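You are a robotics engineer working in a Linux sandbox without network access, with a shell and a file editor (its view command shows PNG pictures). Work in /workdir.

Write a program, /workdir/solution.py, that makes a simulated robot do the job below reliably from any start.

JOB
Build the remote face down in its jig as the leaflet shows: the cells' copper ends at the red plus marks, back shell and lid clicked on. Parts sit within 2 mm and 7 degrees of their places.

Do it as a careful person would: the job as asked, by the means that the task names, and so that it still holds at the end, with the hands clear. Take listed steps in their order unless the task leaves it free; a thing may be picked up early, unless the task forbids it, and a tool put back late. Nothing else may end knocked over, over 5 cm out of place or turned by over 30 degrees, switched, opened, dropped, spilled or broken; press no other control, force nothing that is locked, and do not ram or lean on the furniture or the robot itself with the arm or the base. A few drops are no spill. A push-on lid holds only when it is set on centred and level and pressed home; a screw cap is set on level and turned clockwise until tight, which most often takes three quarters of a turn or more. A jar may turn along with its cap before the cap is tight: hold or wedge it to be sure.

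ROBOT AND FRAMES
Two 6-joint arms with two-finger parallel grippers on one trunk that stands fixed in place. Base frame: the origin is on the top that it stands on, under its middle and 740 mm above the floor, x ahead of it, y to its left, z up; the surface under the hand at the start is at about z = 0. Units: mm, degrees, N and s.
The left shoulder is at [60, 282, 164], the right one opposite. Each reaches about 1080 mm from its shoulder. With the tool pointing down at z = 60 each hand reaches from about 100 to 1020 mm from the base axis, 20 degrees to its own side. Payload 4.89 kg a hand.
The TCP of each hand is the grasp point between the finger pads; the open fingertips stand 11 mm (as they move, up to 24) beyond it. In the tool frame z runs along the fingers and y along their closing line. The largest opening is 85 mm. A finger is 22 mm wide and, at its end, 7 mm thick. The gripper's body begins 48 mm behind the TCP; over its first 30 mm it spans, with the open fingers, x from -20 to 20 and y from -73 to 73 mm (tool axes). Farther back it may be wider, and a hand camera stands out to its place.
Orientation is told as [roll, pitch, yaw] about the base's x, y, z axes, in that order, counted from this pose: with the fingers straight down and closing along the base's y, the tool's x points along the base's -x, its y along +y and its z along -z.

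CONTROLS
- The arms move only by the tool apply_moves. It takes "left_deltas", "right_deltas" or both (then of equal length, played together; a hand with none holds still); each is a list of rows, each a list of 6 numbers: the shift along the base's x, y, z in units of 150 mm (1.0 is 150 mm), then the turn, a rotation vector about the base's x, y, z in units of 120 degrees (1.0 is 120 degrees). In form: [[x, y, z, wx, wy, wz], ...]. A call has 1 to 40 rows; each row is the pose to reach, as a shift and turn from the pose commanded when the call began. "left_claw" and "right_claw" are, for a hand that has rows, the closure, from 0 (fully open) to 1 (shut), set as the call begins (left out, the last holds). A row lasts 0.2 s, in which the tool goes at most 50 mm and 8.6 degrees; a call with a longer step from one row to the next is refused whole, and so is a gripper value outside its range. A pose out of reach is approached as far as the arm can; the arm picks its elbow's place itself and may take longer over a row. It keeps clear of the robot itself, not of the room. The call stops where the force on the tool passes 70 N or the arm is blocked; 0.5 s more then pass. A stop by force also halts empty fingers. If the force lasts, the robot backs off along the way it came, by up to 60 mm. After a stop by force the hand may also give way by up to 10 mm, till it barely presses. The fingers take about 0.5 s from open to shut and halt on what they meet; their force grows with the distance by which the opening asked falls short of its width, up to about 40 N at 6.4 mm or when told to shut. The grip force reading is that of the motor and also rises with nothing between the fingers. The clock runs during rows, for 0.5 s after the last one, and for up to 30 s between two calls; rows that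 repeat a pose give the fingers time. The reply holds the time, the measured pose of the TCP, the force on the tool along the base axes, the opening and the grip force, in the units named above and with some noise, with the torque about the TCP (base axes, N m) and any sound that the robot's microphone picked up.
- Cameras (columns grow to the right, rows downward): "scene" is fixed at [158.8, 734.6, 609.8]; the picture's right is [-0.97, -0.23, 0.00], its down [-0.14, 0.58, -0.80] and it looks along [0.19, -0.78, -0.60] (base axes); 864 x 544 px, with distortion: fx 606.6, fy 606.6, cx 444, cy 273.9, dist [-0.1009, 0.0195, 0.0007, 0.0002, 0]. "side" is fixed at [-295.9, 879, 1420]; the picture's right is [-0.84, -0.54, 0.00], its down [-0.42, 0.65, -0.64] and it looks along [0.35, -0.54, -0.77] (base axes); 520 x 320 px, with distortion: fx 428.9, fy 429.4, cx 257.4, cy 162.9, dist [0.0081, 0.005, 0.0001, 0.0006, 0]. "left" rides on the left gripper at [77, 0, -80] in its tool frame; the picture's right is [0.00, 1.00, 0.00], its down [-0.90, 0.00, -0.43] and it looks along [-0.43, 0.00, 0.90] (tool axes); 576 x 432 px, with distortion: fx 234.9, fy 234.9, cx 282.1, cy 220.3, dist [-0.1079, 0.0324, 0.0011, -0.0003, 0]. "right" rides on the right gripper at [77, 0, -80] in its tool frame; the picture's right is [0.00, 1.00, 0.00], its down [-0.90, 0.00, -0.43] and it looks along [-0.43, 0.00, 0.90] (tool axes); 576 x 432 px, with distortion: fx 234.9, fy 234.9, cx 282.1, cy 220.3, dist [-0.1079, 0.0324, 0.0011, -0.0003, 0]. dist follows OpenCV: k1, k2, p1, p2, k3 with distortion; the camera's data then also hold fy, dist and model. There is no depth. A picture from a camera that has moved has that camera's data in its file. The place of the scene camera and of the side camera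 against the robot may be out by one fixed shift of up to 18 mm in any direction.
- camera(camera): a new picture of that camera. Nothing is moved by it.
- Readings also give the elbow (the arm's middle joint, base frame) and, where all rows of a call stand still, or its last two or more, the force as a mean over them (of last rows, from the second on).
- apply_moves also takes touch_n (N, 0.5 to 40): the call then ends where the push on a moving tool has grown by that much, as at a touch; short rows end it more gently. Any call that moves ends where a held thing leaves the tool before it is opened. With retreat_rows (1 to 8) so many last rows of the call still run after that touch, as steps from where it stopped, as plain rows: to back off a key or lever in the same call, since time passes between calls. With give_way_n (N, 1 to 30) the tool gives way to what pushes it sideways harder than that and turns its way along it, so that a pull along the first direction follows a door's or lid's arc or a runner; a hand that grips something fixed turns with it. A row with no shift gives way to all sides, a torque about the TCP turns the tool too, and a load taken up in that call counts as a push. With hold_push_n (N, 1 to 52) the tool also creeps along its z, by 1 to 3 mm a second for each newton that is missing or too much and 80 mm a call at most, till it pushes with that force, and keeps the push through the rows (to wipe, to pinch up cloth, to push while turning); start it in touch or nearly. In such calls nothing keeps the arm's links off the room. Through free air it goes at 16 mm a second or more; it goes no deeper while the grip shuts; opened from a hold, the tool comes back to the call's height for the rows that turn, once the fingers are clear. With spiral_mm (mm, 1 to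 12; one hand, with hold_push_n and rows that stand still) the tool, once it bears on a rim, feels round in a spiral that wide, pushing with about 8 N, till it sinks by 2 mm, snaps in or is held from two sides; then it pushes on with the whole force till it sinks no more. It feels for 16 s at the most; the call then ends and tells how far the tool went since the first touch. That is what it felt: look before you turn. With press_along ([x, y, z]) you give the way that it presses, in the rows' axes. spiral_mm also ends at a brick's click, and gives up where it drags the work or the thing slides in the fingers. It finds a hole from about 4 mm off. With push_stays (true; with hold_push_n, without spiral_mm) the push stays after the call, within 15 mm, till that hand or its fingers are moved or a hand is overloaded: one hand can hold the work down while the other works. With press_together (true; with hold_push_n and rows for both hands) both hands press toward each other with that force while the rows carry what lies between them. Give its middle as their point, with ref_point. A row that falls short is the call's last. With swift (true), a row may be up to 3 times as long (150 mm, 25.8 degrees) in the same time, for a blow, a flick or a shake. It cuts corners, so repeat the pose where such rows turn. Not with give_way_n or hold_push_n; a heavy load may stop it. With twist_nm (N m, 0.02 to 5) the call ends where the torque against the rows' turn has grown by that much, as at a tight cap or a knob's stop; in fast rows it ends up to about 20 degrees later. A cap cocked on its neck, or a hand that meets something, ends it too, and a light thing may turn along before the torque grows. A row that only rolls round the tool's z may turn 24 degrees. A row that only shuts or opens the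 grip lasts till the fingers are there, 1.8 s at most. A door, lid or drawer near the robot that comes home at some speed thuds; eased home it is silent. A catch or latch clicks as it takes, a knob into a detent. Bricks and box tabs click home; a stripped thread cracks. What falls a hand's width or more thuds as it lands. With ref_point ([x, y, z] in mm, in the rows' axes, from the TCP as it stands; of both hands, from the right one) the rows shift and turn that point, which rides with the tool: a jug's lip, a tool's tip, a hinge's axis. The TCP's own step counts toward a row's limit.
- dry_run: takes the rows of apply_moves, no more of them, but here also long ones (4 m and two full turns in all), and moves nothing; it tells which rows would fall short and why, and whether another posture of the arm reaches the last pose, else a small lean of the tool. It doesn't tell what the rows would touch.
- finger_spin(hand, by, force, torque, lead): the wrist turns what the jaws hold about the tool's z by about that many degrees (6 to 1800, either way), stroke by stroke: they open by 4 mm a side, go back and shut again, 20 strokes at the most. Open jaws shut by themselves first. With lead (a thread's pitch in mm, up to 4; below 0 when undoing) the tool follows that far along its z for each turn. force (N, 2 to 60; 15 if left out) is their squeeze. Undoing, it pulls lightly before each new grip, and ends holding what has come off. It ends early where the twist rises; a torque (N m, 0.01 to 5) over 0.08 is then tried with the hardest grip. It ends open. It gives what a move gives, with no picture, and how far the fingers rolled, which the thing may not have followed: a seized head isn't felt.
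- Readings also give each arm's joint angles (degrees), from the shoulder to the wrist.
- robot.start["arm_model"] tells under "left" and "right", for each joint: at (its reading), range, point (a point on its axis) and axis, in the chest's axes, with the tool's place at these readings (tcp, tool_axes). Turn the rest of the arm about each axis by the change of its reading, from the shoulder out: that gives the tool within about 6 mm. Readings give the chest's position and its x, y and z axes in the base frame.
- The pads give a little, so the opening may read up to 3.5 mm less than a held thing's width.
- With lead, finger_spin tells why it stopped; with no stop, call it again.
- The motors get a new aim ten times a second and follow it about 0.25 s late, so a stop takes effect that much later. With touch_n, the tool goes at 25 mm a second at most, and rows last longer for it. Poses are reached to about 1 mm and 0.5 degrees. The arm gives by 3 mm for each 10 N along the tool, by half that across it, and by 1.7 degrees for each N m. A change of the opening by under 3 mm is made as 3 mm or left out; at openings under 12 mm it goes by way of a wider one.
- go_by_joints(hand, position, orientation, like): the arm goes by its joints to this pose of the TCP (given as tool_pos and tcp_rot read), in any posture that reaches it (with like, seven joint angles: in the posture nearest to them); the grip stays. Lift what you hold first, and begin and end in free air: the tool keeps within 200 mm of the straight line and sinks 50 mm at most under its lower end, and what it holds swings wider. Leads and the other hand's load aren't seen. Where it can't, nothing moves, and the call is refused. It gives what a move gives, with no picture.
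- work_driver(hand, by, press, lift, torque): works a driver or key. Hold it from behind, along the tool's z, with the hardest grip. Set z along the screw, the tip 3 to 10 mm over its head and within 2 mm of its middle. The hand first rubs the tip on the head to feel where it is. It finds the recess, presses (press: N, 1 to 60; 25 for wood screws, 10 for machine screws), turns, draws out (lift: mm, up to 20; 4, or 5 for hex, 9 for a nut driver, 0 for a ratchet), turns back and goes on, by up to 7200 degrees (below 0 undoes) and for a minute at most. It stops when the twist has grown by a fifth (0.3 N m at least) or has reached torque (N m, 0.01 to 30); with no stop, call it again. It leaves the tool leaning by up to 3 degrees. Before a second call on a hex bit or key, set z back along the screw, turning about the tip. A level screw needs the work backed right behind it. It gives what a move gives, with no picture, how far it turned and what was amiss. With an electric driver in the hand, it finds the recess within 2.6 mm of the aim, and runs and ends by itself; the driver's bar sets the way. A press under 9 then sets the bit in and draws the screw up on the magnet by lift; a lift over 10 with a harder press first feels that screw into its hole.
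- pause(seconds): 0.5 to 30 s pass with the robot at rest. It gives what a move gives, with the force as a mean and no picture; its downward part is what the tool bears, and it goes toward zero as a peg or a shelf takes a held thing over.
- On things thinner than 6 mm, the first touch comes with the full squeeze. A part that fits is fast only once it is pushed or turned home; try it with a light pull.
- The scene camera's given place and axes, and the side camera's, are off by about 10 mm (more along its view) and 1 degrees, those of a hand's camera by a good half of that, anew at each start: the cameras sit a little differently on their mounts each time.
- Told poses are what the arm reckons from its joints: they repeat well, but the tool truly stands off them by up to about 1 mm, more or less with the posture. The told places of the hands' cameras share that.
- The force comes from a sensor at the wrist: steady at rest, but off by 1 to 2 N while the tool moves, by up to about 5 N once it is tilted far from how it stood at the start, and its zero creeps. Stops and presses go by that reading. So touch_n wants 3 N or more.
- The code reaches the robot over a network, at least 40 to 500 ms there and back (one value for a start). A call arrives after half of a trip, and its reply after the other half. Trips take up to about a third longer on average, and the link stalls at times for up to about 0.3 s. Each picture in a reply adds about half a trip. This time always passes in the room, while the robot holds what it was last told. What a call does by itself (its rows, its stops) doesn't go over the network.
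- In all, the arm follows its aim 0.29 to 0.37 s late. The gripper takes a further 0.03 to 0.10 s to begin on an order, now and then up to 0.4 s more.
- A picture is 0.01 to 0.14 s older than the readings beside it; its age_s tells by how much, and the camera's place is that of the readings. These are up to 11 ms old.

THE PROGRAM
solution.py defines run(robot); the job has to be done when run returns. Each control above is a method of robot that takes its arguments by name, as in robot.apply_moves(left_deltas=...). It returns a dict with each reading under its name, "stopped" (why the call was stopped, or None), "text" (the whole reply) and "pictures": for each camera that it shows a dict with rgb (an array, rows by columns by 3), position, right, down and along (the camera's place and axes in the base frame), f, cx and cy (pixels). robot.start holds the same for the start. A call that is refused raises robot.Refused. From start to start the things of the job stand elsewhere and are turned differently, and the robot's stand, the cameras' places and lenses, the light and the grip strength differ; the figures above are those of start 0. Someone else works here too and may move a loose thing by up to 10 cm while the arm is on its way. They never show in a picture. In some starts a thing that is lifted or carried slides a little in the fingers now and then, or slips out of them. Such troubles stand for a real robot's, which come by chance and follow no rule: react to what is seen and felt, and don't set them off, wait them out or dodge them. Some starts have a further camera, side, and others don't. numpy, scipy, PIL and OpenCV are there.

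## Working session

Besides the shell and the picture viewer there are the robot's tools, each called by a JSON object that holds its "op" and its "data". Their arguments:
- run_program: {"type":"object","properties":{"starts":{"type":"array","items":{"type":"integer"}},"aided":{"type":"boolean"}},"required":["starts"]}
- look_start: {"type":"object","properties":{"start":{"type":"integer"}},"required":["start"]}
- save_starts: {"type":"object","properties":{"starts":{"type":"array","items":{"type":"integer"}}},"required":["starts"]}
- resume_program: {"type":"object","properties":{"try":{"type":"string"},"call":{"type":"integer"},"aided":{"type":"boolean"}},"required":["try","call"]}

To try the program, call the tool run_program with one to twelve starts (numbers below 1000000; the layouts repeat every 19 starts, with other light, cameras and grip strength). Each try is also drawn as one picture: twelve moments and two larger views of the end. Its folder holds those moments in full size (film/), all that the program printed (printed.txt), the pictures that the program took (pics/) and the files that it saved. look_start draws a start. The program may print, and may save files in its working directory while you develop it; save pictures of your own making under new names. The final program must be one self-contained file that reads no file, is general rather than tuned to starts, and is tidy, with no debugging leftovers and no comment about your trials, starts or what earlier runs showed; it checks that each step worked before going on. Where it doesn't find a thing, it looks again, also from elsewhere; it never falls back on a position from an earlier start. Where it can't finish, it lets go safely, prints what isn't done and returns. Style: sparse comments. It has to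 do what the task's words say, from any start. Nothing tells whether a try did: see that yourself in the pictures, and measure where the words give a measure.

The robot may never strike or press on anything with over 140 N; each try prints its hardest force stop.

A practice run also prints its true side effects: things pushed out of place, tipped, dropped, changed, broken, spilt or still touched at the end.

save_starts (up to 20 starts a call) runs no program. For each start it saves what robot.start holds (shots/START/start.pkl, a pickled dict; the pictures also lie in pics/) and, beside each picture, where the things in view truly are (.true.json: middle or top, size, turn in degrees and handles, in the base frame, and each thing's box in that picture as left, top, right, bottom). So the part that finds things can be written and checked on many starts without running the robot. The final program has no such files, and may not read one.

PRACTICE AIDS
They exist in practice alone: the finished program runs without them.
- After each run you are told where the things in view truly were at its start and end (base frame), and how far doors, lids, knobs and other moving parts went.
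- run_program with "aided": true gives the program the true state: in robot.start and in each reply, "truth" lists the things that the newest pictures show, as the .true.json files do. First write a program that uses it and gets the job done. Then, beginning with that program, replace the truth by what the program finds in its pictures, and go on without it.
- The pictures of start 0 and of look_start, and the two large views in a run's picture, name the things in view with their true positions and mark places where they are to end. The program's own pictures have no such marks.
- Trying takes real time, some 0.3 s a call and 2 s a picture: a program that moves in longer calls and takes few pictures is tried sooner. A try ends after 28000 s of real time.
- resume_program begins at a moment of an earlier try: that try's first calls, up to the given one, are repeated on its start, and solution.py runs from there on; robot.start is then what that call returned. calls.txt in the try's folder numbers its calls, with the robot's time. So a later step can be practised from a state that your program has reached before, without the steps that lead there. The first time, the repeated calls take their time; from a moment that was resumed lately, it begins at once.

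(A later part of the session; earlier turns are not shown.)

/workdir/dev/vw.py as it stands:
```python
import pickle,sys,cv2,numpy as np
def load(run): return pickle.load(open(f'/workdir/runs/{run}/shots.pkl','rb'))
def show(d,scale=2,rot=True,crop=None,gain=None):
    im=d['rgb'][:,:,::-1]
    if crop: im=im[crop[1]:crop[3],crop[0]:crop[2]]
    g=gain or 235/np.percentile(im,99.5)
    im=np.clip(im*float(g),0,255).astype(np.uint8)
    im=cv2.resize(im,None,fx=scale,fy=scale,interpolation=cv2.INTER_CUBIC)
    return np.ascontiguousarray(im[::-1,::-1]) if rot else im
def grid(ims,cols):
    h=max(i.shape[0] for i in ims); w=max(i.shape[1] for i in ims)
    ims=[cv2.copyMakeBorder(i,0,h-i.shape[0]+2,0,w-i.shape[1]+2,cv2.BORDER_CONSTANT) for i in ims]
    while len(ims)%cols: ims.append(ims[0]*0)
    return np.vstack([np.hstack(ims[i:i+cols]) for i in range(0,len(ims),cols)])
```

```bash
cd /workdir; sed -n 301,600p src/p5*.py; cat dev/aid.py; cat dev/x5.py
```

```text
        return 0.33 * self.headroom(model, T, grip) if grip.width else np.inf

    def pick(self, model, T, grip):
        hand = self.hand
        if tilt_of(T) < 3 or model is CELL and abs(T[2, 0]) < 0.1:
            T = levelled(T)
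        if grip.on_table and abs(T[2, 0]) > 0.97:
            T = at_rest(model, T, pose(z=T[2, 3] + model.middle[2] * T[2, 2], pitch=-90 * np.sign(T[2, 0])), T[:3, 3] + [0, 0, 1e4])
        take = T @ grip.tool
        hand.travel(self.over(model, T, grip), grip.width + 12)
        if hand.feel(shifted(take, z=-2 * grip.on_table), 5, opening=grip.width + 6):
            note('touched on the way down', hand.tool[2, 3] - take[2, 3], self.slack(model, T, grip))
            if hand.tool[2, 3] - take[2, 3] > self.slack(model, T, grip) + grip.on_table:
                raise Stuck('something is in the way of the fingers')
        self.close_on(model, T, grip)

    def drag(self, model, T, grip, motion):
        """Moves the part along with a light push of the shut fingertips on its top."""
        hand, top = self.hand, T @ grip.tool
        hand.travel(self.over(model, T, grip), 0)
        if not hand.feel(shifted(top, z=apply(T, model.middle)[2] - apply(T, model.corners)[:, 2].max() - 3), 4, 2):
            raise Stuck('it is not under the fingers')
        goal = motion @ hand.tool
        goal[2, 3] = hand.tool[2, 3]
        hand.joggle((1.2,), 3, hand.between(hand.tool, goal, 2, 3))
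        note('dragged', untwist(inv(goal) @ hand.tool))
        hand.move(shifted(hand.tool, z=13), 8)

    def drag_clear(self, step, T, grip, views):
        """Drags a part that can't be gripped where it lies toward the open table."""
        inward = OPEN_TABLE - T[:3, 3]

        def merit(way):
            return (sum(bareness(step.model, T, view, way) for view in views) + 0.1 * way @ inward / max(norm(inward), 100)
                    - (self.hand.clearance(shifted(T @ grip.tool, *DRAG * way), 0) < 3))
        motion = pose(*DRAG * max(np.c_[compass(16), np.zeros(16)], key=merit))
        note('drag', motion)
        self.drag(step.model, T, grip, motion)
        self.places[step] = self.landing(step.model, motion @ T)

    def landing(self, model, T):
        """Where a part that is let go at T is to be expected."""
        U = shifted(T, z=-apply(T, model.corners)[:, 2].min())
        points = np.vstack([model.corners, model.edges[:, :3]])
        return shifted(U, z=self.lift_over_work(apply(inv(self.jig[self.hand]) @ U, points)))

    def set_down(self, hand):
        """Puts what the hand holds on bare table; returns the part's pose."""
        taken = np.array([T[:3, 3] for T in [*self.places.values(), *self.jig.values()]])
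        spot = max((OPEN_TABLE + [0, y, 0] for y in range(-90, 91, 30)), key=lambda spot: norm(taken - spot).min())
        model, held = hand.load
        hand.travel(hand.raised(shifted(hand.tool, *spot - apply(hand.tool @ held, model.middle))))
        hand.feel(shifted(hand.tool, z=-TRAVEL_Z - 5), 5)
        T = hand.tool @ held
        hand.release()
        return T

    def close_on(self, model, T, grip):
        hand = self.hand
        hand.grip = grip
        hand.open_to(max(0.0, grip.width - grip.squeeze))
        note('grip', untwist(inv(T @ grip.tool) @ hand.tool), hand.opening, hand.read('finger_force'), hand.read('ft_force'))
        if not hand.holding:
            raise Stuck('the fingers did not get it')
        hand.load = model, inv(hand.tool) @ T

    def watch_load(self, view):
        model, held = self.hand.load
        if not self.hand.holding:
            raise Stuck('it slipped out of the fingers')
        now, quality = track(model, held, view)
        self.hand.load = model, now
        note('held', untwist(now @ inv(held)), quality, self.hand.opening)

    def hand_over(self, step):
        """The other hand takes the part by its top."""
        giver, taker, model = self.hand, self.hand.other, step.model
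        giver.travel(self.meeting_pose(giver))
        self.watch_load(self.look('offered'))
        giver_tool = self.jig[taker] @ inv(self.jig[giver]) @ giver.tool
        T = giver_tool @ giver.load[1]
        grip = max((g for g in step.grips if not g.cost and not g.on_table), key=lambda g: -(T @ g.tool)[0, 0])
        self.hand, views = taker, []
        taker.travel(backed(T @ grip.tool, 110), grip.width + 16)
        for distance, roll in ((40, 45), (16, 0)):
            taker.move(backed(T @ grip.tool, distance) @ pose(yaw=roll * taker.side))
            views.append(self.look('taking'))
        T, quality = fit_edges(model, T, views, [1.5, 1.5, 1.5, 2, 2, 2], [(finger_model(giver.opening), giver_tool)])
        note('offered', untwist(inv(giver_tool @ giver.load[1]) @ T), quality)
        taker.move(backed(T @ grip.tool, 9))
        if taker.feel(T @ grip.tool, 5, opening=grip.width + 6):
            note('touched', untwist(inv(T @ grip.tool) @ taker.tool))
        self.close_on(model, T, grip)
        giver.open_to(giver.opening + 8)
        giver.load = None
        taker.move(backed(taker.tool, 40), 8)
        giver.move(backed(giver.tool, 80))
        giver.travel(giver.rest, FULL_OPENING)
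        self.watch_load(self.look('lifted'))

    # ---- putting it in

    def see_jig(self, view):
        hand = self.hand
        model, at = next((item for item in self.work() if item[0] is BACK), (JIG, pose()))
        screens = [screen for screen in self.screens() if screen[0] is not model] + [(hand.load[0], hand.tool @ hand.load[1])]
        T, quality = fit_edges(model, self.jig[hand] @ at, [view], [0.7, 0.7, 0.3, 0.1, 0.1, 0.3], screens)
        note('jig', untwist(inv(self.jig[hand]) @ T @ inv(at)), quality)
        return T @ inv(at)

    def read_mark(self, step):
        """Turns a cell's seat so that its copper end comes to the plus mark."""
        view = self.look('marks')

        def redness(seat):
            return view.sample(view.likeness('red', 0.7), self.jig[self.hand] @ seat, PLUS_MARK).mean()
        note('marks', redness(step.seat), redness(CELL.half_turned(step.seat, 'yaw')))
        step.seat = max((step.seat, CELL.half_turned(step.seat, 'yaw')), key=redness)

    def lift_over_work(self, points):
        """How far the points, told in the jig's frame, have to be raised to clear the work."""
        height = 0.0
        for model, at in self.work():
            p, b = apply(inv(at), points)[:, None], model.boxes
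            over = ((p[..., :2] > b[:, [0, 2]] - 0.4) & (p[..., :2] < b[:, [1, 3]] + 0.4)).all(2)
            height = max(height, (over * (b[:, 5] - p[..., 2])).max())
        return height

    def obstruction(self, tool, width):
        """The same for the fingers at a tool pose."""
        if norm(tool[:2, 3]) > 170:
            return 0.0
        soles = [(x, side * (width / 2 + y), tip_reach(width) - rise) for side in (1, -1)
                 for half, thick, rise in ((PAD_HALF, PAD_THICK, 0), (8, 13.5, 4.5))
                 for x in np.linspace(-half, half, 12) for y in np.arange(0.5, thick + 2, 1.0)]
        return self.lift_over_work(apply(tool, soles))

    def put(self, step):
        """Lowers the part into its guides and lets go; one that won't go in is set down to be taken afresh."""
        hand = self.hand

        def tool(jig, height, x=0.0, y=0.0):
            return jig @ shifted(step.seat, x, y, height) @ inv(hand.load[1])

        def caught():
            note('down', let_go, untwist(inv(jig @ step.seat) @ hand.tool @ hand.load[1]), hand.read('ft_force'))
            return (inv(jig @ step.seat) @ hand.tool @ hand.load[1])[2, 3] > max(let_go + 1.1, step.inside)
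        for x, y in NUDGES:
            hand.travel(tool(self.jig[hand], max(step.entry, self.obstruction(tool(pose(), 0), hand.grip.width)) + 7))
            view = self.look('over')
            self.watch_load(view)
            jig = self.see_jig(view)
            let_go = self.obstruction(tool(pose(), 0), hand.grip.width)
            hand.move(tool(jig, max(step.entry, let_go) + 2.5, x + step.lead, y))
            if step.lead and not hand.feel(tool(jig, step.entry - 1.7, x + step.lead, y), 5, 1.5):
                hand.feel(tool(jig, step.entry - 1.7, x, y), 5, 1.5)
            hand.feel(tool(jig, let_go - 0.7 * (let_go == 0), x, y), 7, 1.5)
            if caught():
                hand.joggle((1.0, 1.8), 3.5)
            if not caught():
                hand.release()
                self.places[step] = jig @ step.seat
                return
        self.places[step] = self.set_down(hand)
        raise Stuck('it does not go in')

    def fingertips(self, step, T, height):
        """The pose of the shut fingers over the part's top."""
        return tool_at(*apply(T, [step.press_x, 0, step.model.high[2]]) + [0, 0, tip_reach(0) + height], split_turn(self.hand.tool)[0])

    def press(self, step, force):
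        """Presses on the part; tells how far it then stands proud of its seat."""
        hand, seat = self.hand, self.jig[self.hand] @ step.seat
        hand.move(self.fingertips(step, seat, 7), opening=0)
        touched = hand.feel(self.fingertips(step, seat, -2 - 0.4 * force), force, 2)
        note('press', force, touched, hand.tool[2, 3] - self.fingertips(step, seat, 0)[2, 3], hand.read('ft_force'))
        return hand.tool[2, 3] - self.fingertips(step, seat, 0)[2, 3] if touched else -np.inf

    def clicked(self, step):
        return step.clicks and self.link.clicks > 0

    def finish(self, step):
        """Presses the part home, and checks by touch, sound and sight that it sits as it should."""
        hand, seat = self.hand, self.jig[self.hand] @ step.seat
        hand.move(self.fingertips(step, seat, 13))
        height = self.press(step, 8)
        if step.clicks and -2 < height < 3:
            for force in (25, 40):
                if not self.clicked(step):
                    height = self.press(step, force)
            if not self.clicked(step):
                hand.play([hand.tool] * 25, hold_push_n=50)
                note('held push', hand.tool[2, 3] - self.fingertips(step, seat, 0)[2, 3], hand.read('ft_force'))
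        hand.move(self.fingertips(step, seat, 13))
        hand.move(hand.raised(hand.tool), opening=FULL_OPENING)
        T, quality = fit_edges(step.model, seat, [self.look('pressed')], [1, 1, 0.5, 1, 1, 2], self.screens())
        note('pressed', untwist(inv(seat) @ T), quality)
        seated = -2 < height < (0.8 if step.clicks else SEATED) and quality > 0.3
        if not (seated or self.clicked(step)):
            raise Stuck('it does not sit in its place')

    def back_off(self, step):
        """Brings the hands clear after a mishap."""
        hand = self.hand
        if hand.other.load:
            self.hand = hand.other
            hand.load = None
            hand.open_to(hand.opening + 6)
            hand.move(backed(hand.tool, 60), 8)
            hand.travel(hand.rest, FULL_OPENING)
            hand = self.hand
        if hand.load and (self.clicked(step) or not hand.holding):
            self.places[step] = self.landing(step.model, hand.tool @ hand.load[1])
            hand.load = None
        if not hand.load:
            hand.open_to(min(FULL_OPENING, hand.opening + 4))
        hand.play(hand.between(hand.tool, hand.raised(hand.tool), 8))

    def attempt(self, step):
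        """One go at a step; tells whether the part is in."""
        model = step.model
        if not self.hand.load:
            grip, T, views = self.examine(step)
            if not grip.width:
                return self.shove(step, T, grip, views)
            if grip.on_table and cramped(model, T, views[0]):
                raise Stuck('something is in the way of the fingers')
            self.pick(model, T, grip)
            self.hand.move(self.hand.raised(self.hand.tool), 8)
            self.watch_load(self.look('lifted'))
        if self.hand.grip.on_table:
            self.hand_over(step)
        self.put(step)
        self.finish(step)
        return True

    def shove(self, step, T, grip, views):
        """Drags the part onto its seat if that is near, or else into the open; tells whether it is in."""
        distance, turn = self.off_seat(step, T)
        if distance > 25 or turn > 45 or len(self.failures(T)) > 3:
            self.drag_clear(step, T, grip, views)
            return False
        seat = self.jig[self.hand] @ step.seat
        U = min((T @ same for same in step.model.symmetries), key=lambda U: turn_between(U, seat))
        self.drag(step.model, T, grip, levelled(seat) @ inv(levelled(U)))
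        self.places[step] = seat
        self.finish(step)
        return True

    def assemble(self, step):
        self.misses, self.setbacks, self.link.clicks = [], [], 0
        reason = None
        for _ in range(ATTEMPTS):
            try:
                if reason:
                    self.back_off(step)
                if self.clicked(step) or self.attempt(step):
                    return
            except Stuck as trouble:
                note('TROUBLE', trouble)
                self.look('trouble')
                if step in self.places and self.hand.grip:
                    self.setbacks.append((self.hand, self.hand.grip, self.places[step]))
                reason = trouble
        raise Stuck(f'{step.model.name}: {reason}')

    def build(self):
        for step in STEPS[len(self.placed):]:
            note('==', step.model.name)
            if step.model is CELL:
                self.read_mark(step)
            self.assemble(step)
            self.placed.append(step)
            self.places.pop(step, None)

    def withdraw(self):
        """Sets down what a hand still holds and takes the hands away."""
        for hand in (self.left, self.right):
            if hand.load:
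                with contextlib.suppress(Stuck):
                    self.set_down(hand)
        for hand in (self.left, self.right):
            hand.travel(hand.rest)

    def run(self):
        try:
            self.survey()
            self.build()
        except Stuck as trouble:
            note('GAVE UP', trouble)
            print(f'Not done ({trouble}):', ', '.join(step.model.name for step in STEPS[len(self.placed):]))
        try:
            self.withdraw()
        except Stuck as trouble:
            print(f'The hands could not be taken away: {trouble}')


def run(robot):
    Job(robot).run()


# ======== DEV ========
import pickle, traceback, time, warnings
warnings.simplefilter('ignore')
np.set_printoptions(precision=2, suppress=True, linewidth=170)
LOG = open('log.txt', 'a', buffering=1)
def fmt(w):
    if isinstance(w, np.ndarray) and w.shape == (4, 4):
        e = Rotation.from_matrix(w[:3, :3]).as_euler('xyz', degrees=True)
        return f'<{w[0,3]:.1f} {w[1,3]:.1f} {w[2,3]:.1f} r{e[0]:.1f} p{e[1]:.1f} y{e[2]:.1f}>'
    if isinstance(w, (float, np.floating)): return f'{w:.2f}'
    return str(w)
T0 = time.time(); JOB = [None]
def note(*w):
    print(f'[{NOW[0]}]', *map(fmt, w), *([f'(wall {time.time() - T0:.0f}s, robot {JOB[0].link.readings["time"]:.0f}s)'] if w[0] == '==' else []), file=LOG)
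    if w[0] == '==': JOB[0].dump()
NOW = [0]; TIMES = open('times.txt', 'a', buffering=1)
_call = Link.call
def call(self, control, **a):
    t = time.time(); t0 = self.readings['time']
    try: r = _call(self, control, **a)
    finally: NOW[0] += 1
    print(NOW[0], control, 'touch_n' in a, round(self.readings['time'] - t0, 1), round(time.time() - t, 1), file=TIMES)
    if r.get('stopped') and 'as much as was asked' not in r['stopped']: note('STOP', r['stopped'][:150])
    for k in r:
        if k not in self.robot.start and k not in ('stopped', 'text', 'pictures', 'truth') and control == 'apply_moves' and not any(w in k for w in ('allow a turn', 'mean force', 'stopped in')): note('KEY', k, r[k])
    for l in r.get('text', '').splitlines():
        if l.split(':')[0] not in r and not l.startswith('stopped') and control == 'apply_moves' or 'click' in l or 'thud' in l: note('TEXT', l[:300])
    if control == 'dry_run' and 'every row' not in r['text']: note('DRY', r['text'][:200])
    return r
Link.call = call
TRUE = {'display': 'display', 'key mat': 'key mat', 'power button': 'orange power button', 'red window': 'red window', 'circuit board': 'circuit board',
        'back shell': 'back shell', 'contact plate': 'contact plate', 'cell': 'small black cell', 'battery lid': 'battery lid'}
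class Logged(Job):
    def __init__(s, robot):
        super().__init__(robot); s.shots = []; s.states = []; JOB[0] = s
    def state(s):
        return dict(call=NOW[0], placed=len(s.placed), hand=s.hand and s.hand.name, mounts={h.name: h.mount.tolist() for h in (s.left, s.right)}, jig={h.name: T.tolist() for h, T in s.jig.items()},
                    room=[float(s.room.left), float(s.room.right), float(s.room.front), s.room.leaflet.tolist()], places={STEPS.index(k): T.tolist() for k, T in s.places.items()})
    def dump(s):
        s.states.append(s.state())
        pickle.dump(s.states, open('states.pkl', 'wb'))
    def look(s, tag):
        v = s.hand.look(); tr = s.link.readings.get('truth', [])
        s.shots.append(dict(picture=v.picture, name=s.hand.name, tool=v.tool, opening=v.opening, tag=tag, truth=tr, call=NOW[0], step=len(s.placed),
                            load=s.hand.load and s.hand.load[1], places={STEPS.index(k): T for k, T in s.places.items()}))
        if tag not in ('low', 'calib', 'marks', 'over', 'lifted') and len(s.placed) < 10 and tr:
            m = STEPS[len(s.placed)].model; c = [t for t in tr if t['name'] == TRUE[m.name]]
            t = min(c, key=lambda t: norm(np.array(t['centre']) - v.tool[:3, 3])) if c else None
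            note('  true', tag, *((t['centre'], t['yaw'], t['tilt']) if t else ()))
        return v
def run(robot):
    job = Logged(robot)
    try:
        if 'RESUME' in globals():
            R = RESUME; NOW[0] = R['call']
            for h in (job.left, job.right): h.mount = np.array(R['mounts'][h.name]); job.jig[h] = np.array(R['jig'][h.name])
            job.hand = getattr(job, R['hand']); job.placed = STEPS[:R['placed']]
            job.room.left, job.room.right, job.room.front = R['room'][:3]; job.room.leaflet = np.array(R['room'][3]); job.room.leaflet_boxes = LEAFLET.boxes
            job.places = {STEPS[k]: np.array(T) for k, T in R['places'].items()}
            globals().get('experiment', lambda j: j.build())(job)
        else: globals().get('experiment', lambda j: j.run())(job)
        note('==', 'end')
    except Exception: traceback.print_exc(file=LOG); print('CRASH')
    pickle.dump(dict(shots=job.shots, mounts={h.name: h.mount for h in (job.left, job.right)}, jig={h.name: T for h, T in job.jig.items()}, state=job.state()), open('shots.pkl', 'wb'))

# practice only: let go of carried parts at random moments, to exercise the recovery
_play = Hand.play; DROPS = {}; RNG = [None]
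def play(self, poses, opening=None, **options):
    job = JOB[0]
    if RNG[0] is None: RNG[0] = np.random.default_rng(int(abs(job.left.tool[0, 3]) * 1000 + abs(job.right.tool[1, 3]) * 77))
    rng = RNG[0]; k = len(job.placed)
    if self.load and not self.other.load and not options and len(poses) > 5 and k < 10 and DROPS.get(k, 0) < 1 and norm(poses[-1][:2, 3] - self.tool[:2, 3]) > 30:
        DROPS[k] = DROPS.get(k, 0) + 1
        path = np.array([T[:3, 3] for T in poses]); left = np.r_[np.cumsum(norm(np.diff(path, axis=0))[::-1])[::-1], 0]
        want = rng.uniform(0, 110) if rng.random() < 0.55 else rng.uniform(0, left[0])
        i = max(1, int(abs(left - want).argmin()))
        _play(self, poses[:i + 1], opening)
        lean = twist(np.r_[rng.uniform(-8, 8, 2), 0, rng.normal(size=2) * (7 if self.grip.width < 6 else 1.5), 0])
        T = self.tool; U = pose(*T[:3, 3]) @ lean @ pose(*-T[:3, 3]) @ T
        if T[2, 3] > 60: _play(self, self.between(T, U))
        note('DROP', self.tool @ self.load[1], 'left', left[i])
        _play(self, [self.tool] * 2, self.grip.width + 5)
        _play(self, [self.tool] * 2, max(0, self.grip.width - self.grip.squeeze))
        return 'the held thing left the tool (practice)'
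    return _play(self, poses, opening, **options)
Hand.play = play
```

```bash
cd /workdir; for r in runs/011* runs/014* runs/015* runs/017* runs/020*; do awk -v r=$r '/ == /{step=$3" "$4} /STOP.*left the tool|STOP.*held thing|slipped/{ if ($0 !~ /practice/) print r, step, "|", substr(prev,1,50), "|", substr($0,1,70)} {prev=$0}' $r/log.txt; done | grep -v TROUBLE.*TROUBLE | cut -c1-190; cat dev/tr.sh dev/lg.sh dev/t37.py dev/res.py
```

```text
runs/015_start8 back shell | [222] TROUBLE the right arm fell short | [224] STOP stopped in row 2 (right hand): the held thing left the tool
runs/015_start8 back shell | [251] TROUBLE the right arm fell short | [253] STOP stopped in row 2 (right hand): the held thing left the tool
runs/015_start8 back shell | [280] TROUBLE the right arm fell short | [282] STOP stopped in row 2 (right hand): the held thing left the tool
runs/015_start8 back shell | [309] TROUBLE the right arm fell short | [311] STOP stopped in row 2 (right hand): the held thing left the tool
runs/015_start8 back shell | [338] TROUBLE the right arm fell short | [340] STOP stopped in row 2 (right hand): the held thing left the tool
runs/015_start8 back shell | [367] TROUBLE the right arm fell short | [369] STOP stopped in row 2 (right hand): the held thing left the tool
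runs/015_start9 back shell | [243] press 8 True 2.03 [-0.5  0.4  6.3] | [244] STOP stopped in row 2 (left hand): the held thing left the tool;
runs/017_start23 power button | [91] jig [-0.2  -0.   -0.07 -0.03 -0.06 -0.05] 0.7 | [92] STOP stopped in row 2 (right hand): the held thing left the tool;
runs/017_start23 red window | [143] grip [-0.27 -0.13 -0.2   0.3  -0.1   0.13] 4 | [144] STOP stopped in row 7 (right hand): the held thing left the tool
runs/017_start25 key mat | [119] held [-0.62  0.05  0.77 -0.16  0.3  -0.02] 0 | [120] STOP stopped in row 16 (right hand): the held thing left the too
runs/017_start25 red window | [150] held [-0.31  0.08 -0.01 -0.03 -0.22  0.01] 0 | [151] STOP stopped in row 7 (right hand): the held thing left the tool
runs/017_start25 battery lid | [337] held [ 0.12 -0.29 -0.16  0.16 -0.18  0.13] 0 | [338] STOP stopped in row 10 (right hand): the held thing left the too
runs/017_start25 battery lid | [352] held [-0.27  0.63  0.37  0.11 -0.    0.45] 0 | [353] STOP stopped in row 15 (right hand): the held thing left the too
runs/017_start26 cell (wall | [298] held [-0.27 -0.    0.12  0.01  0.06  0.48] 0 | [299] STOP stopped in row 12 (left hand): the held thing left the tool
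runs/017_start26 cell (wall | [311] grip [ 0.48  0.27 -1.87 -0.2  -0.3  -0.19] 9 | [312] STOP stopped in row 3 (left hand): the held thing left the tool;
runs/017_start26 cell (wall | [324] touched on the way down 1.85 | [325] STOP stopped in row 2 (right hand): the held thing left the tool
runs/017_start26 cell (wall | [338]   true trouble [265.0, -162.0, 5.0] -16.00 1 | [340] STOP stopped in row 4 (right hand): the held thing left the tool
runs/017_start26 cell (wall | [381] KEY stops so far 1, the hardest at 70 N | [382] STOP stopped in row 4 (right hand): the held thing left the tool
runs/017_start26 cell (wall | [391] touched on the way down 1.30 | [392] STOP stopped in row 2 (right hand): the held thing left the tool
runs/017_start26 cell (wall | [407] GAVE UP cell: the fingers did not get it | [408] STOP stopped in row 3 (left hand): the held thing left the tool;
runs/017_start29 red window | [150] grip [ 0.21 -0.06 -0.13 -0.4   0.2  -0.35] 4 | [151] STOP stopped in row 7 (left hand): the held thing left the tool;
runs/020_start28 display (wall | [236]   true trouble [278.0, -90.0, 13.0] -90.00 0 | [238] STOP stopped in row 3 (left hand): the held thing left the tool;
runs/020_start29 red window | [273] touched on the way down -0.78 1.52 | [274] STOP stopped in row 2 (left hand): the held thing left the tool;
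runs/020_start29 back shell | [391] held [ 0.27  0.46 -0.04  0.08 -0.49  0.12] 0 | [392] STOP stopped in row 4 (right hand): the held thing left the tool
runs/020_start29 cell (wall | [508] held [ 0.   -0.07  0.13 -0.   -0.04 -0.83] 0 | [509] STOP stopped in row 12 (left hand): the held thing left the tool
runs/020_start30 red window | [189] grip [-0.27  0.12 -0.56  0.1   0.1   0.04] 4 | [190] STOP stopped in row 7 (left hand): the held thing left the tool;
runs/020_start30 red window | [236] offered [ 1.33 -0.87 -1.77  0.05 -2.74  0.18 | [238] STOP stopped in row 4 (left hand): the held thing left the tool;
runs/020_start31 display (wall | [66] held [-0.71 -0.06  0.2   0.24  0.57  0.32] 0. | [67] STOP stopped in row 11 (left hand): the held thing left the tool;
runs/020_start34 red window | [330] offered [-0.09 -0.29  1.46  0.12  0.06  0.16 | [333] STOP stopped in row 2 (right hand): the held thing left the tool
#!/bin/bash
# tr.sh RUN : troubles only
grep -E "\] (==|DROP|TROUBLE|STOP|GAVE|  true trouble|drag |Trace)" /workdir/runs/$1/log.txt | sed -E 's/\(wall.*//; s/  */ /g; s/something is in the way of the fingers/IN WAY/; s/the held thing left the tool.*/SLIP/' | cut -c1-${2:-75} | awk '{printf "%s%s", ($2=="=="?"\n":" | "), $0} END{print ""}'
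#!/bin/bash
# lg.sh RUN FROM TO [exclude]
awk -v a=$2 -v b=$3 '{n=substr($1,2)+0; if (n>=a && n<=b) print}' /workdir/runs/$1/log.txt | grep -vE "\] (${4:-xxxx}) " | cut -c1-${5:-130}
"""show shots of a run: RUN CALL,CALL,... [half] ; overlay of load or place"""
from dv import *
import warnings; warnings.simplefilter('ignore')
ims=[]; half=int(os.environ.get('H',70))
for arg in sys.argv[1:]:
    run,calls=arg.split(':'); V,D=loadrun(run if '_' in run else '020_start'+run); calls=list(map(int,calls.split(',')))
    for v in V:
        if v.s['call'] not in calls: continue
        M=MODELS[min(v.step,9)]; tr=truth(v,NAME[M])
        if v.s['load'] is not None and v.tag!='trouble': T=v.tool@v.s['load']
        elif tr: t=min(tr,key=lambda t:norm(np.array(t['centre'])-v.tool[:3,3])); T=pose(*t['centre'])@pose(*-M.middle)
        else: T=v.tool@pose(z=25)
        ims.append(overlay(v,[(M,T)],half,int(os.environ.get('S',380)),f'{run} {v.s["call"]} {v.tag}',edges=v.s['load'] is not None and 'E' in os.environ))
    del V,D
cv2.imwrite('../tmp/a.png',grid(ims,int(os.environ.get('C',3))))
"""res.py RUN PLACED >> solution.py : resume at the beginning of that step; prints the call on stderr"""
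import sys,pickle
S=[s for s in pickle.load(open(f'/workdir/runs/{sys.argv[1]}/states.pkl','rb')) if s['placed']==int(sys.argv[2])][0]
print('RESUME =',S); print('call',S['call'],file=sys.stderr)
```

View /workdir/start0/pics/000_scene.png

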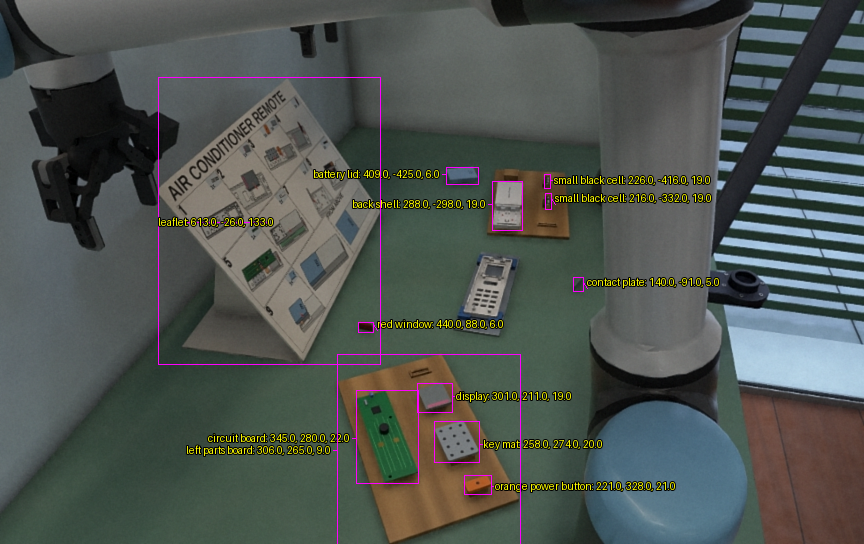

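```bash
cd /workdir; for r in runs/020*; do echo $r; awk '/ == /{step=$3} /DROP/{d=$0; sub(/.*DROP /,"",d); want=1} /true trouble/{ if(want){t=$0; sub(/.*trouble /,"",t); print "  ", step, d, "->", t; want=0} }' $r/log.txt | sed -E 's/\.[0-9]+//g'; done; cat dev/dv.py
```

```text
runs/020_start22
   display <270 4 46 r0 p0 y-90> left 24 -> [284, 24, 17] -118 11
   power <259 85 50 r1 p0 y-90> left 73 -> [289, 96, 15] 163 180
runs/020_start28
   display <273 -93 47 r-0 p0 y-90> left 24 -> [278, -92, 15] -93 5
runs/020_start29
   display <281 -57 47 r1 p2 y-90> left 47 -> [282, -54, 16] -62 10
   power <282 101 51 r0 p3 y-89> left 187 -> [269, 68, 4] 85 0
   key <280 144 50 r2 p-0 y-89> left 190 -> [279, 144, 16] -94 14
   red <224 -59 47 r4 p9 y122> left 108 -> [177, -93, 2] 123 90
   circuit <314 42 47 r1 p-3 y-90> left 113 -> [324, 41, 17] -94 10
   back <271 -283 52 r-1 p-0 y-83> left 252 -> [271, -284, 19] -83 0
   contact <378 -200 47 r-6 p-11 y-27> left 252 -> [378, -200, 5] 153 0
   cell <229 -353 51 r-0 p0 y-83> left 362 -> [203, -333, 19] -82 10
   cell <247 -70 52 r0 p1 y50> left 86 -> [226, -65, 8] -11 102
   battery <493 -349 50 r-0 p-0 y-133> left 445 -> [481, -341, 6] -134 0
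runs/020_start30
   display <289 87 47 r-0 p-1 y-100> left 160 -> [293, 122, 6] -82 11
   power <276 11 51 r1 p-3 y-91> left 52 -> [277, 10, 15] -93 0
   key <273 32 49 r-1 p1 y-89> left 26 -> [275, 33, 14] -87 0
   red <212 -4 58 r-0 p-82 y-94> left 170 -> [217, 5, 2] 56 90
   circuit <321 133 47 r1 p-2 y-102> left 162 -> [321, 133, 17] -102 4
   back <288 -11 50 r-0 p-2 y-90> left 45 -> [285, -10, 29] -97 4
   contact <327 7 46 r5 p1 y-81> left 104 -> [345, 4, 2] -71 90
   cell <273 -151 51 r1 p0 y-93> left 217 -> [267, -135, 15] -94 79
   cell <272 24 52 r2 p-2 y74> left 33 -> [288, 49, 26] -90 79
runs/020_start31
   display <269 -91 46 r-0 p-0 y-91> left 72 -> [261, -62, 17] -95 12
   power <271 50 51 r-1 p0 y-93> left 189 -> [271, 67, 4] 80 180
runs/020_start32
   display <224 23 47 r-1 p-0 y-89> left 94 -> [225, 24, 13] -90 0
   power <236 170 50 r-0 p-0 y-89> left 210 -> [236, 172, 12] -95 0
   key <227 228 50 r2 p0 y-89> left 214 -> [227, 227, 19] -90 4
   red <285 -46 48 r7 p-5 y-53> left 77 -> [328, -25, 2] -78 90
   circuit <254 72 47 r-0 p0 y-89> left 91 -> [272, 72, 17] -88 13
   back <249 -54 51 r2 p-0 y-91> left 88 -> [266, -52, 19] -87 23
runs/020_start34
   display <190 142 47 r-1 p-1 y-88> left 255 -> [195, 122, 2] -127 0
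   power <211 109 51 r-0 p-1 y-89> left 194 -> [257, 142, 4] 110 0
   key <215 27 49 r0 p1 y-90> left 72 -> [215, 26, 19] -90 1
   red <295 -158 48 r4 p8 y137> left 104 -> [296, -158, 2] -2 90
runs/020_start36
   display <268 78 47 r-0 p1 y-96> left 187 -> [270, 80, 10] -82 0
   power <276 233 50 r-3 p0 y-98> left 321 -> [266, 240, 27] -96 0
   key <272 58 49 r-1 p-0 y-93> left 95 -> [272, 64, 10] -97 5
   red <377 7 47 r2 p-0 y-20> left 177 -> [405, 31, 2] -104 90
   circuit <289 -23 47 r0 p2 y-91> left 43 -> [291, -25, 23] -90 2
   back <320 -150 51 r3 p-1 y-126> left 136 -> [336, -161, 17] -125 5
   contact <374 -89 87 r-1 p71 y25> left 82 -> [333, -112, 2] 37 90
   cell <290 -19 52 r0 p-1 y-87> left 33 -> [293, -14, 34] -80 22
   cell <290 -230 51 r0 p-0 y3> left 243 -> [289, -231, 21] 4 11
   battery <297 -57 50 r2 p1 y-79> left 87 -> [360, -55, 6] -73 180
"""offline helpers on top of src"""
import sys,pickle,os
sys.path.insert(0,'/workdir/dev')
for f in ('p1_geometry','p2_models','p3_vision','p4_motion'):
    exec(compile(open(f'/workdir/src/{f}.py').read(),f,'exec'))
from vw import grid
np.set_printoptions(precision=2,suppress=True,linewidth=170)
class FakeHand:
    def __init__(s,name,mount=None): s.name=name; s.mount=NOMINAL_MOUNT.copy() if mount is None else mount
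def oldview(s,hands):
    h=hands[s['cam']]; r=s['read']; ro,pi,ya=r[s['cam']+'_tcp_rot']
    h.tool=pose(*r[s['cam']+'_tool_pos'],ya,pi,ro)@DOWN; h.opening=r[s['cam']+'_gripper_width']
    v=View(s,h); v.tag=s['tag']; return v
def overlay(v,items,half=None,size=420,label='',centre=None,edges=True):
    m,T=items[0]; c=v.project(apply(T,m.middle if centre is None else centre))
    if half is None: half=int(np.abs(v.project(apply(T,m.corners))-c).max()*1.15+8)
    k=size/(2*half); M=np.array([[k,0,size/2-k*c[0]],[0,k,size*.4-k*c[1]]])
    im=cv2.warpAffine(v.rgb[:,:,::-1],M,(size,int(size*.8)),flags=cv2.INTER_CUBIC)
    im=np.clip(im*235/max(np.percentile(im,99.5),40),0,255).astype(np.uint8).copy()
    for m,T in items if edges else ():
        if not len(m.edges): continue
        f=v.find_edges(m,T,1.5)
        for q,w in zip(v.project(apply(T,f[0])),f[3]):
            x,y=np.round(q*k+M[:,2]).astype(int); cv2.circle(im,(x,y),1,(0,255,255) if w>.3 else (255,0,255),-1)
    im=np.ascontiguousarray(im[::-1,::-1]); cv2.putText(im,label,(3,14),0,0.45,(255,255,255),2);cv2.putText(im,label,(3,14),0,0.45,(0,0,0),1)
    return im
def desc(T):
    e=Rotation.from_matrix(T[:3,:3]).as_euler('xyz',degrees=True); return f'{T[0,3]:.2f} {T[1,3]:.2f} {T[2,3]:.2f} r{e[0]:.1f} p{e[1]:.1f} y{e[2]:.1f}'
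def loadrun(run):
    D=pickle.load(open(f'/workdir/runs/{run}/shots.pkl','rb')); H={n:FakeHand(n,m) for n,m in D['mounts'].items()}; V=[]
    for s in D['shots']:
        h=H[s['name']]; h.tool=s['tool']; h.opening=s['opening']; v=View(s['picture'],h); v.tag=s['tag']; v.s=s; v.step=s['step']; V.append(v)
    room=Room([np.array([60,420.]),np.array([60,-420.])]); K={}
    if 'state' in D:
        r=D['state']['room']; room.left,room.right,room.front=r[:3]; room.leaflet=np.array(r[3]); room.leaflet_boxes=LEAFLET.boxes
    else:
        for s in D['shots'][::-1]:
            for t in s.get('truth',[]): K[t['name']]=t
        j=K['front shell']['centre']; room.right,room.front,room.leaflet=j[1]-610,j[0]+472,pose(*K['leaflet']['centre'][:2],0,K['leaflet']['yaw'])
        room.left=j[1]+600; room.leaflet_boxes=LEAFLET.boxes
    for h in H.values(): h.room=room
    return V,D
TRUE={'display':DISPLAY,'orange power button':BUTTON,'key mat':MAT,'red window':WINDOW,'circuit board':BOARD,'back shell':BACK,'contact plate':PLATE,'small black cell':CELL,'battery lid':LID}
def truth(v,name): return [t for t in v.s.get('truth',[]) if name in t['name']]

MODELS=[DISPLAY,BUTTON,MAT,WINDOW,BOARD,BACK,PLATE,CELL,CELL,LID]; NAME={m:n for n,m in TRUE.items()}
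```

```bash
cd /workdir/dev; grep -E "true (hover|aside)" ../runs/020_start22/log.txt | grep " 180" | head -4;  grep -E "true (hover|aside)" ../runs/020_start31/log.txt | grep " 180" | head -4; grep -E "true (hover|aside)" ../runs/020_start36/log.txt | grep " 180" | head -4; grep -E "true (hover|aside)" ../runs/020_start28/log.txt | head -12;  grep -E "true (hover|aside)" ../runs/020_start32/log.txt | tail -12
```

```text
[158]   true aside [289.0, 96.0, 15.0] 163.00 180
[162]   true hover [289.0, 96.0, 15.0] 163.00 180
[171]   true aside [289.0, 96.0, 15.0] 163.00 180
[176]   true aside [289.0, 96.0, 15.0] 163.00 180
[121]   true aside [271.0, 67.0, 4.0] 80.00 180
[124]   true hover [271.0, 67.0, 4.0] 80.00 180
[133]   true aside [271.0, 67.0, 4.0] 80.00 180
[136]   true hover [271.0, 67.0, 4.0] 80.00 180
[702]   true aside [360.0, -55.0, 6.0] -73.00 180
[706]   true hover [360.0, -55.0, 6.0] -73.00 180
[709]   true hover [360.0, -55.0, 6.0] -73.00 180
[750]   true aside [405.0, 93.0, 6.0] 90.00 180
[58]   true aside [220.0, 239.0, 19.0] -101.00 0
[61]   true hover [220.0, 239.0, 19.0] -101.00 0
[77]   true aside [278.0, -92.0, 15.0] -93.00 5
[80]   true hover [278.0, -92.0, 15.0] -93.00 5
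[83]   true hover [278.0, -92.0, 15.0] -93.00 5
[86]   true hover [278.0, -92.0, 15.0] -93.00 5
[89]   true hover [278.0, -92.0, 15.0] -93.00 5
[92]   true hover [278.0, -92.0, 15.0] -93.00 5
[109]   true aside [278.0, -93.0, 15.0] -92.00 5
[112]   true hover [278.0, -93.0, 15.0] -92.00 5
[115]   true hover [278.0, -93.0, 15.0] -92.00 5
[119]   true hover [278.0, -93.0, 15.0] -92.00 5
[290]   true aside [297.0, -277.0, 19.0] -95.00 0
[293]   true hover [297.0, -277.0, 19.0] -95.00 0
[309]   true aside [266.0, -52.0, 19.0] -87.00 23
[312]   true hover [266.0, -53.0, 19.0] -87.00 22
[322]   true aside [270.0, -47.0, 21.0] -90.00 32
[325]   true hover [273.0, -47.0, 18.0] -91.00 19
[328]   true hover [273.0, -46.0, 18.0] -91.00 19
[338]   true aside [271.0, -45.0, 19.0] -90.00 22
[341]   true hover [271.0, -45.0, 19.0] -90.00 22
[344]   true hover [271.0, -45.0, 19.0] -90.00 22
[354]   true aside [276.0, -46.0, 25.0] -89.00 90
[357]   true hover [276.0, -46.0, 25.0] -89.00 90
```

```bash
cd /workdir/dev; H=60 C=4 S=340 python t37.py 22:158,162 31:121,124 36:702,706 28:77,80 32:309,312,354,357
```

```text
(no output)
```

View /workdir/tmp/a.png

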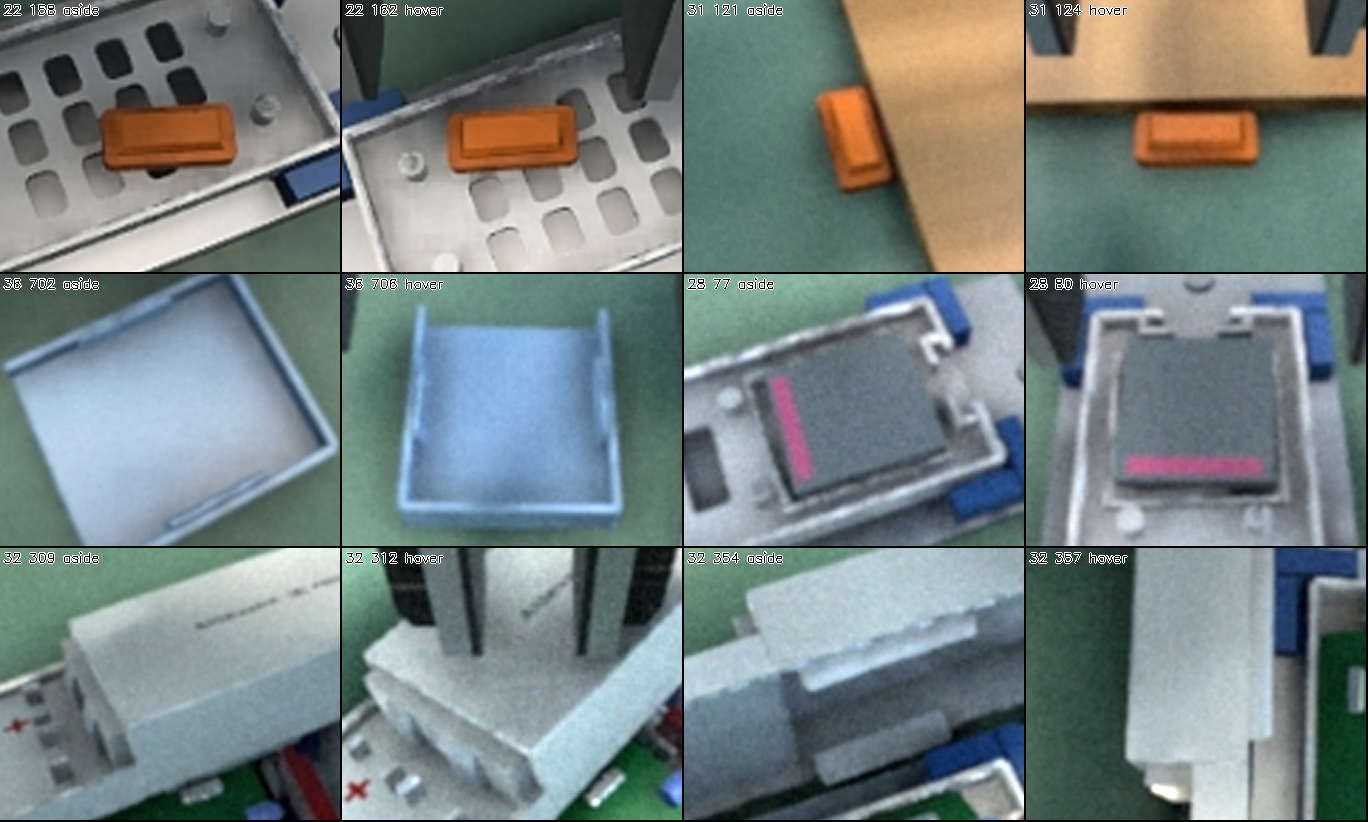

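```bash
cd /workdir/dev; cat t36.py; cat t38.py | head -30; python - <<'E'
import pickle
D=pickle.load(open('/workdir/runs/020_start28/shots.pkl','rb'))
s=[s for s in D['shots'] if s['call']==80][0]
print([t for t in s['truth'] if t['name'] in('display','front shell')]); print(D['jig'])
E
./lg.sh 020_start28 70 135 "xx" 120 | head -70
```

```text
"""replay locate on close views of a step: RUN STEP FROMCALL TOCALL"""
from dv import *
import warnings,time; warnings.simplefilter('ignore')
run,k,a,b=sys.argv[1],*map(int,sys.argv[2:5]); M=MODELS[k]; V,D=loadrun(run); ims=[]; prev=None
for v in V:
    if v.step!=k or v.tag not in('aside','hover') or not a<=v.s['call']<=b: continue
    t=time.process_time(); P=v.s['places']; doubts=[(JIG,D['jig']['left'],.2)]+[(MODELS[j],T,.8) for j,T in P.items() if j!=k]
    s,T,_=recognise(M,[v],doubts,[P[k]]); s2,U=settle_on(M,T,[v])
    print(v.s['call'],v.tag,[(t['centre'],t['yaw'],t['tilt']) for t in truth(v,NAME[M])],f'{s:.2f} {s2:.2f}',desc(U),apply(U,M.middle),f'{time.process_time()-t:.1f}s')
    if prev: s3,U=settle_on(M,U,[v,prev]); print('   joint',f'{s3:.2f}',desc(U),apply(U,M.middle))
    prev=v; ims.append(overlay(v,[(M,U)],45,300,f'{v.s["call"]} {s:.2f}'))
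cv2.imwrite('../tmp/a.png',grid(ims[:12],4))
from dv import *
import warnings; warnings.simplefilter('ignore')
for run in sys.argv[1:]:
    V,D=loadrun(run); last=None; n=0
    for v in V:
        if v.step not in (3,6): continue
        M=MODELS[v.step]; tr=truth(v,NAME[M])
        if not tr: continue
        c=np.array(tr[0]['centre'])
        if v.tag=='offered':
            T=v.tool@v.s['load']; last=T; n+=1
            if n<3: print(run,v.s['call'],v.hand.name,'true-est in part',apply(inv(T),c)-M.middle,'true in tool',apply(inv(v.tool),c), 'jig diff',(D['jig']['left']-D['jig']['right'])[:3,3])
        if v.tag=='taking' and n<3: print('   taker',apply(inv(v.tool),c))
        if v.tag=='trouble' and last is not None and n<3: print('   trouble',apply(inv(v.tool),c))
    del V,D
[{'name': 'display', 'centre': [278.0, -92.0, 15.0], 'size': [36.0, 34.0, 5.0], 'yaw': -93.0, 'tilt': 5, 'foot_top_z': [11.0, 19.0]}, {'name': 'front shell', 'centre': [278.0, -45.0, 14.0], 'size': [153.0, 50.0, 11.0], 'yaw': -90.0, 'tilt': 0, 'foot_top_z': [9.0, 20.0]}]
{'right': array([[-7.14677293e-04,  9.99999745e-01, -6.38278969e-06,
         2.78220741e+02],
       [-9.99999740e-01, -7.14676658e-04,  9.89585623e-05,
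        -4.50979337e+01],
       [ 9.89539753e-05,  6.45351146e-06,  9.99999995e-01,
         8.85903222e-02],
       [ 0.00000000e+00,  0.00000000e+00,  0.00000000e+00,
         1.00000000e+00]]), 'left': array([[-1.02502447e-03,  9.99999363e-01,  4.73158007e-04,
         2.77952114e+02],
       [-9.99999343e-01, -1.02526685e-03,  5.12314146e-04,
        -4.46543663e+01],
       [ 5.12798933e-04, -4.72632562e-04,  9.99999757e-01,
        -2.40831455e-01],
       [ 0.00000000e+00,  0.00000000e+00,  0.00000000e+00,
         1.00000000e+00]])}
[70] TROUBLE the held thing left the tool (practice)
[71]   true trouble [278.0, -92.0, 15.0] -93.00 5
[74] chose left 34 0.00 False
[77]   true aside [278.0, -92.0, 15.0] -93.00 5
[77] seen 1.28 <272.7 -92.3 22.9 r-1.3 p-3.6 y-92.2>
[77] part <272.6 -92.3 23.0 r-1.3 p-4.3 y-92.5> 1
[78] chose left 34 0.00 False
[80]   true hover [278.0, -92.0, 15.0] -93.00 5
[80] seen 1.02 <277.3 -89.9 17.1 r-0.6 p-4.9 y-90.5>
[80] joint 1.06 1.23
[80] part <277.3 -88.9 17.1 r0.1 p-0.0 y-90.9> 1
[81] chose left 0.00 0.00 False
[83]   true hover [278.0, -92.0, 15.0] -93.00 5
[83] seen 1.00 <274.2 -90.2 20.4 r-2.4 p-5.0 y-93.3>
[83] joint 1.07 1.04
[83] part <274.5 -91.2 19.5 r-0.9 p-9.5 y-95.6> 1
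[84] chose left 34 0.00 False
[86]   true hover [278.0, -92.0, 15.0] -93.00 5
[86] seen 1.16 <277.1 -87.3 21.5 r-5.0 p-10.0 y-94.7>
[86] joint 1.04 1.10
[86] part <277.4 -87.8 17.2 r-0.1 p-0.2 y-93.0> 1
[87] chose left 0.00 0.00 False
[89]   true hover [278.0, -92.0, 15.0] -93.00 5
[89] seen 1.22 <274.7 -90.5 20.8 r0.9 p-7.4 y-93.9>
[89] joint 1.04 1.15
[89] part <275.9 -90.7 17.0 r0.0 p-0.0 y-91.5> 1
[90] chose left 0.00 0.00 False
[92]   true hover [278.0, -92.0, 15.0] -93.00 5
[92] seen 1.09 <279.8 -59.5 20.6 r-6.7 p2.0 y87.8>
[92] joint 1.12 1.04
[92] part <276.0 -90.6 17.1 r0.1 p-0.1 y-91.1> 2
[95] dragged [-0.34 -0.08  0.3   0.1  -0.1  -0.02]
[99] press 8 True 2.32 [-0.1 -0.4  1.8]
[102]   true pressed [278.0, -93.0, 15.0] -92.00 5
[102] pressed [-1.01 -0.1   0.07  0.74 -0.81  1.59] 0.33
[102] TROUBLE it does not sit in its place
[103]   true trouble [278.0, -93.0, 15.0] -92.00 5
[106] chose left 0.00 0.00 False
[109]   true aside [278.0, -93.0, 15.0] -92.00 5
[109] seen 0.89 <278.0 -92.2 11.2 r-0.1 p-4.0 y-92.8>
[109] part <273.6 -96.3 20.3 r-7.5 p3.1 y-90.2> 1
[110] chose left 34 0.00 False
[112]   true hover [278.0, -93.0, 15.0] -92.00 5
[112] seen 1.05 <272.6 -88.0 22.1 r-7.5 p3.2 y-95.2>
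[112] joint 1.03 1.07
[112] part <276.8 -91.4 17.0 r0.1 p-0.1 y-95.2> 1
[113] chose left 34 0.00 False
[115]   true hover [278.0, -93.0, 15.0] -92.00 5
[115] seen 0.90 <282.1 -72.4 -8.6 r4.6 p1.7 y85.8>
[115] joint 1.02 0.98
[115] part <278.2 -59.2 17.1 r0.0 p-0.0 y88.6> 1
[116] chose left 34 0.00 False
[119]   true hover [278.0, -93.0, 15.0] -92.00 5
[119] seen 0.97 <277.8 -91.7 10.2 r-5.0 p-2.6 y-91.7>
[119] joint 1.05 1.14
[119] part <278.7 -96.0 17.6 r-0.0 p0.2 y-90.2> 1
[120] chose left 34 0.00 False
[123]   true hover [278.0, -93.0, 15.0] -92.00 5
[123] seen 0.99 <278.0 -93.3 14.0 r-1.5 p-6.4 y-91.7>
[123] joint 1.10 1.09
[123] part <277.2 -88.2 21.9 r-1.9 p-0.6 y-92.6> 1
[124] chose left 34 0.00 False
[126]   true hover [278.0, -93.0, 15.0] -92.00 5
[126] seen 1.19 <274.1 -80.6 34.9 r-4.2 p-0.2 y-93.8>
[126] joint 1.15 1.11
[126] part <277.2 -90.0 17.1 r0.1 p-0.0 y-91.9> 2
[127] chose left 34 0.00 False
[129]   true hover [278.0, -93.0, 15.0] -92.00 5
[129] seen 0.97 <277.6 -90.8 17.1 r-0.0 p-4.8 y-90.6>
[129] joint 1.14 1.20
```

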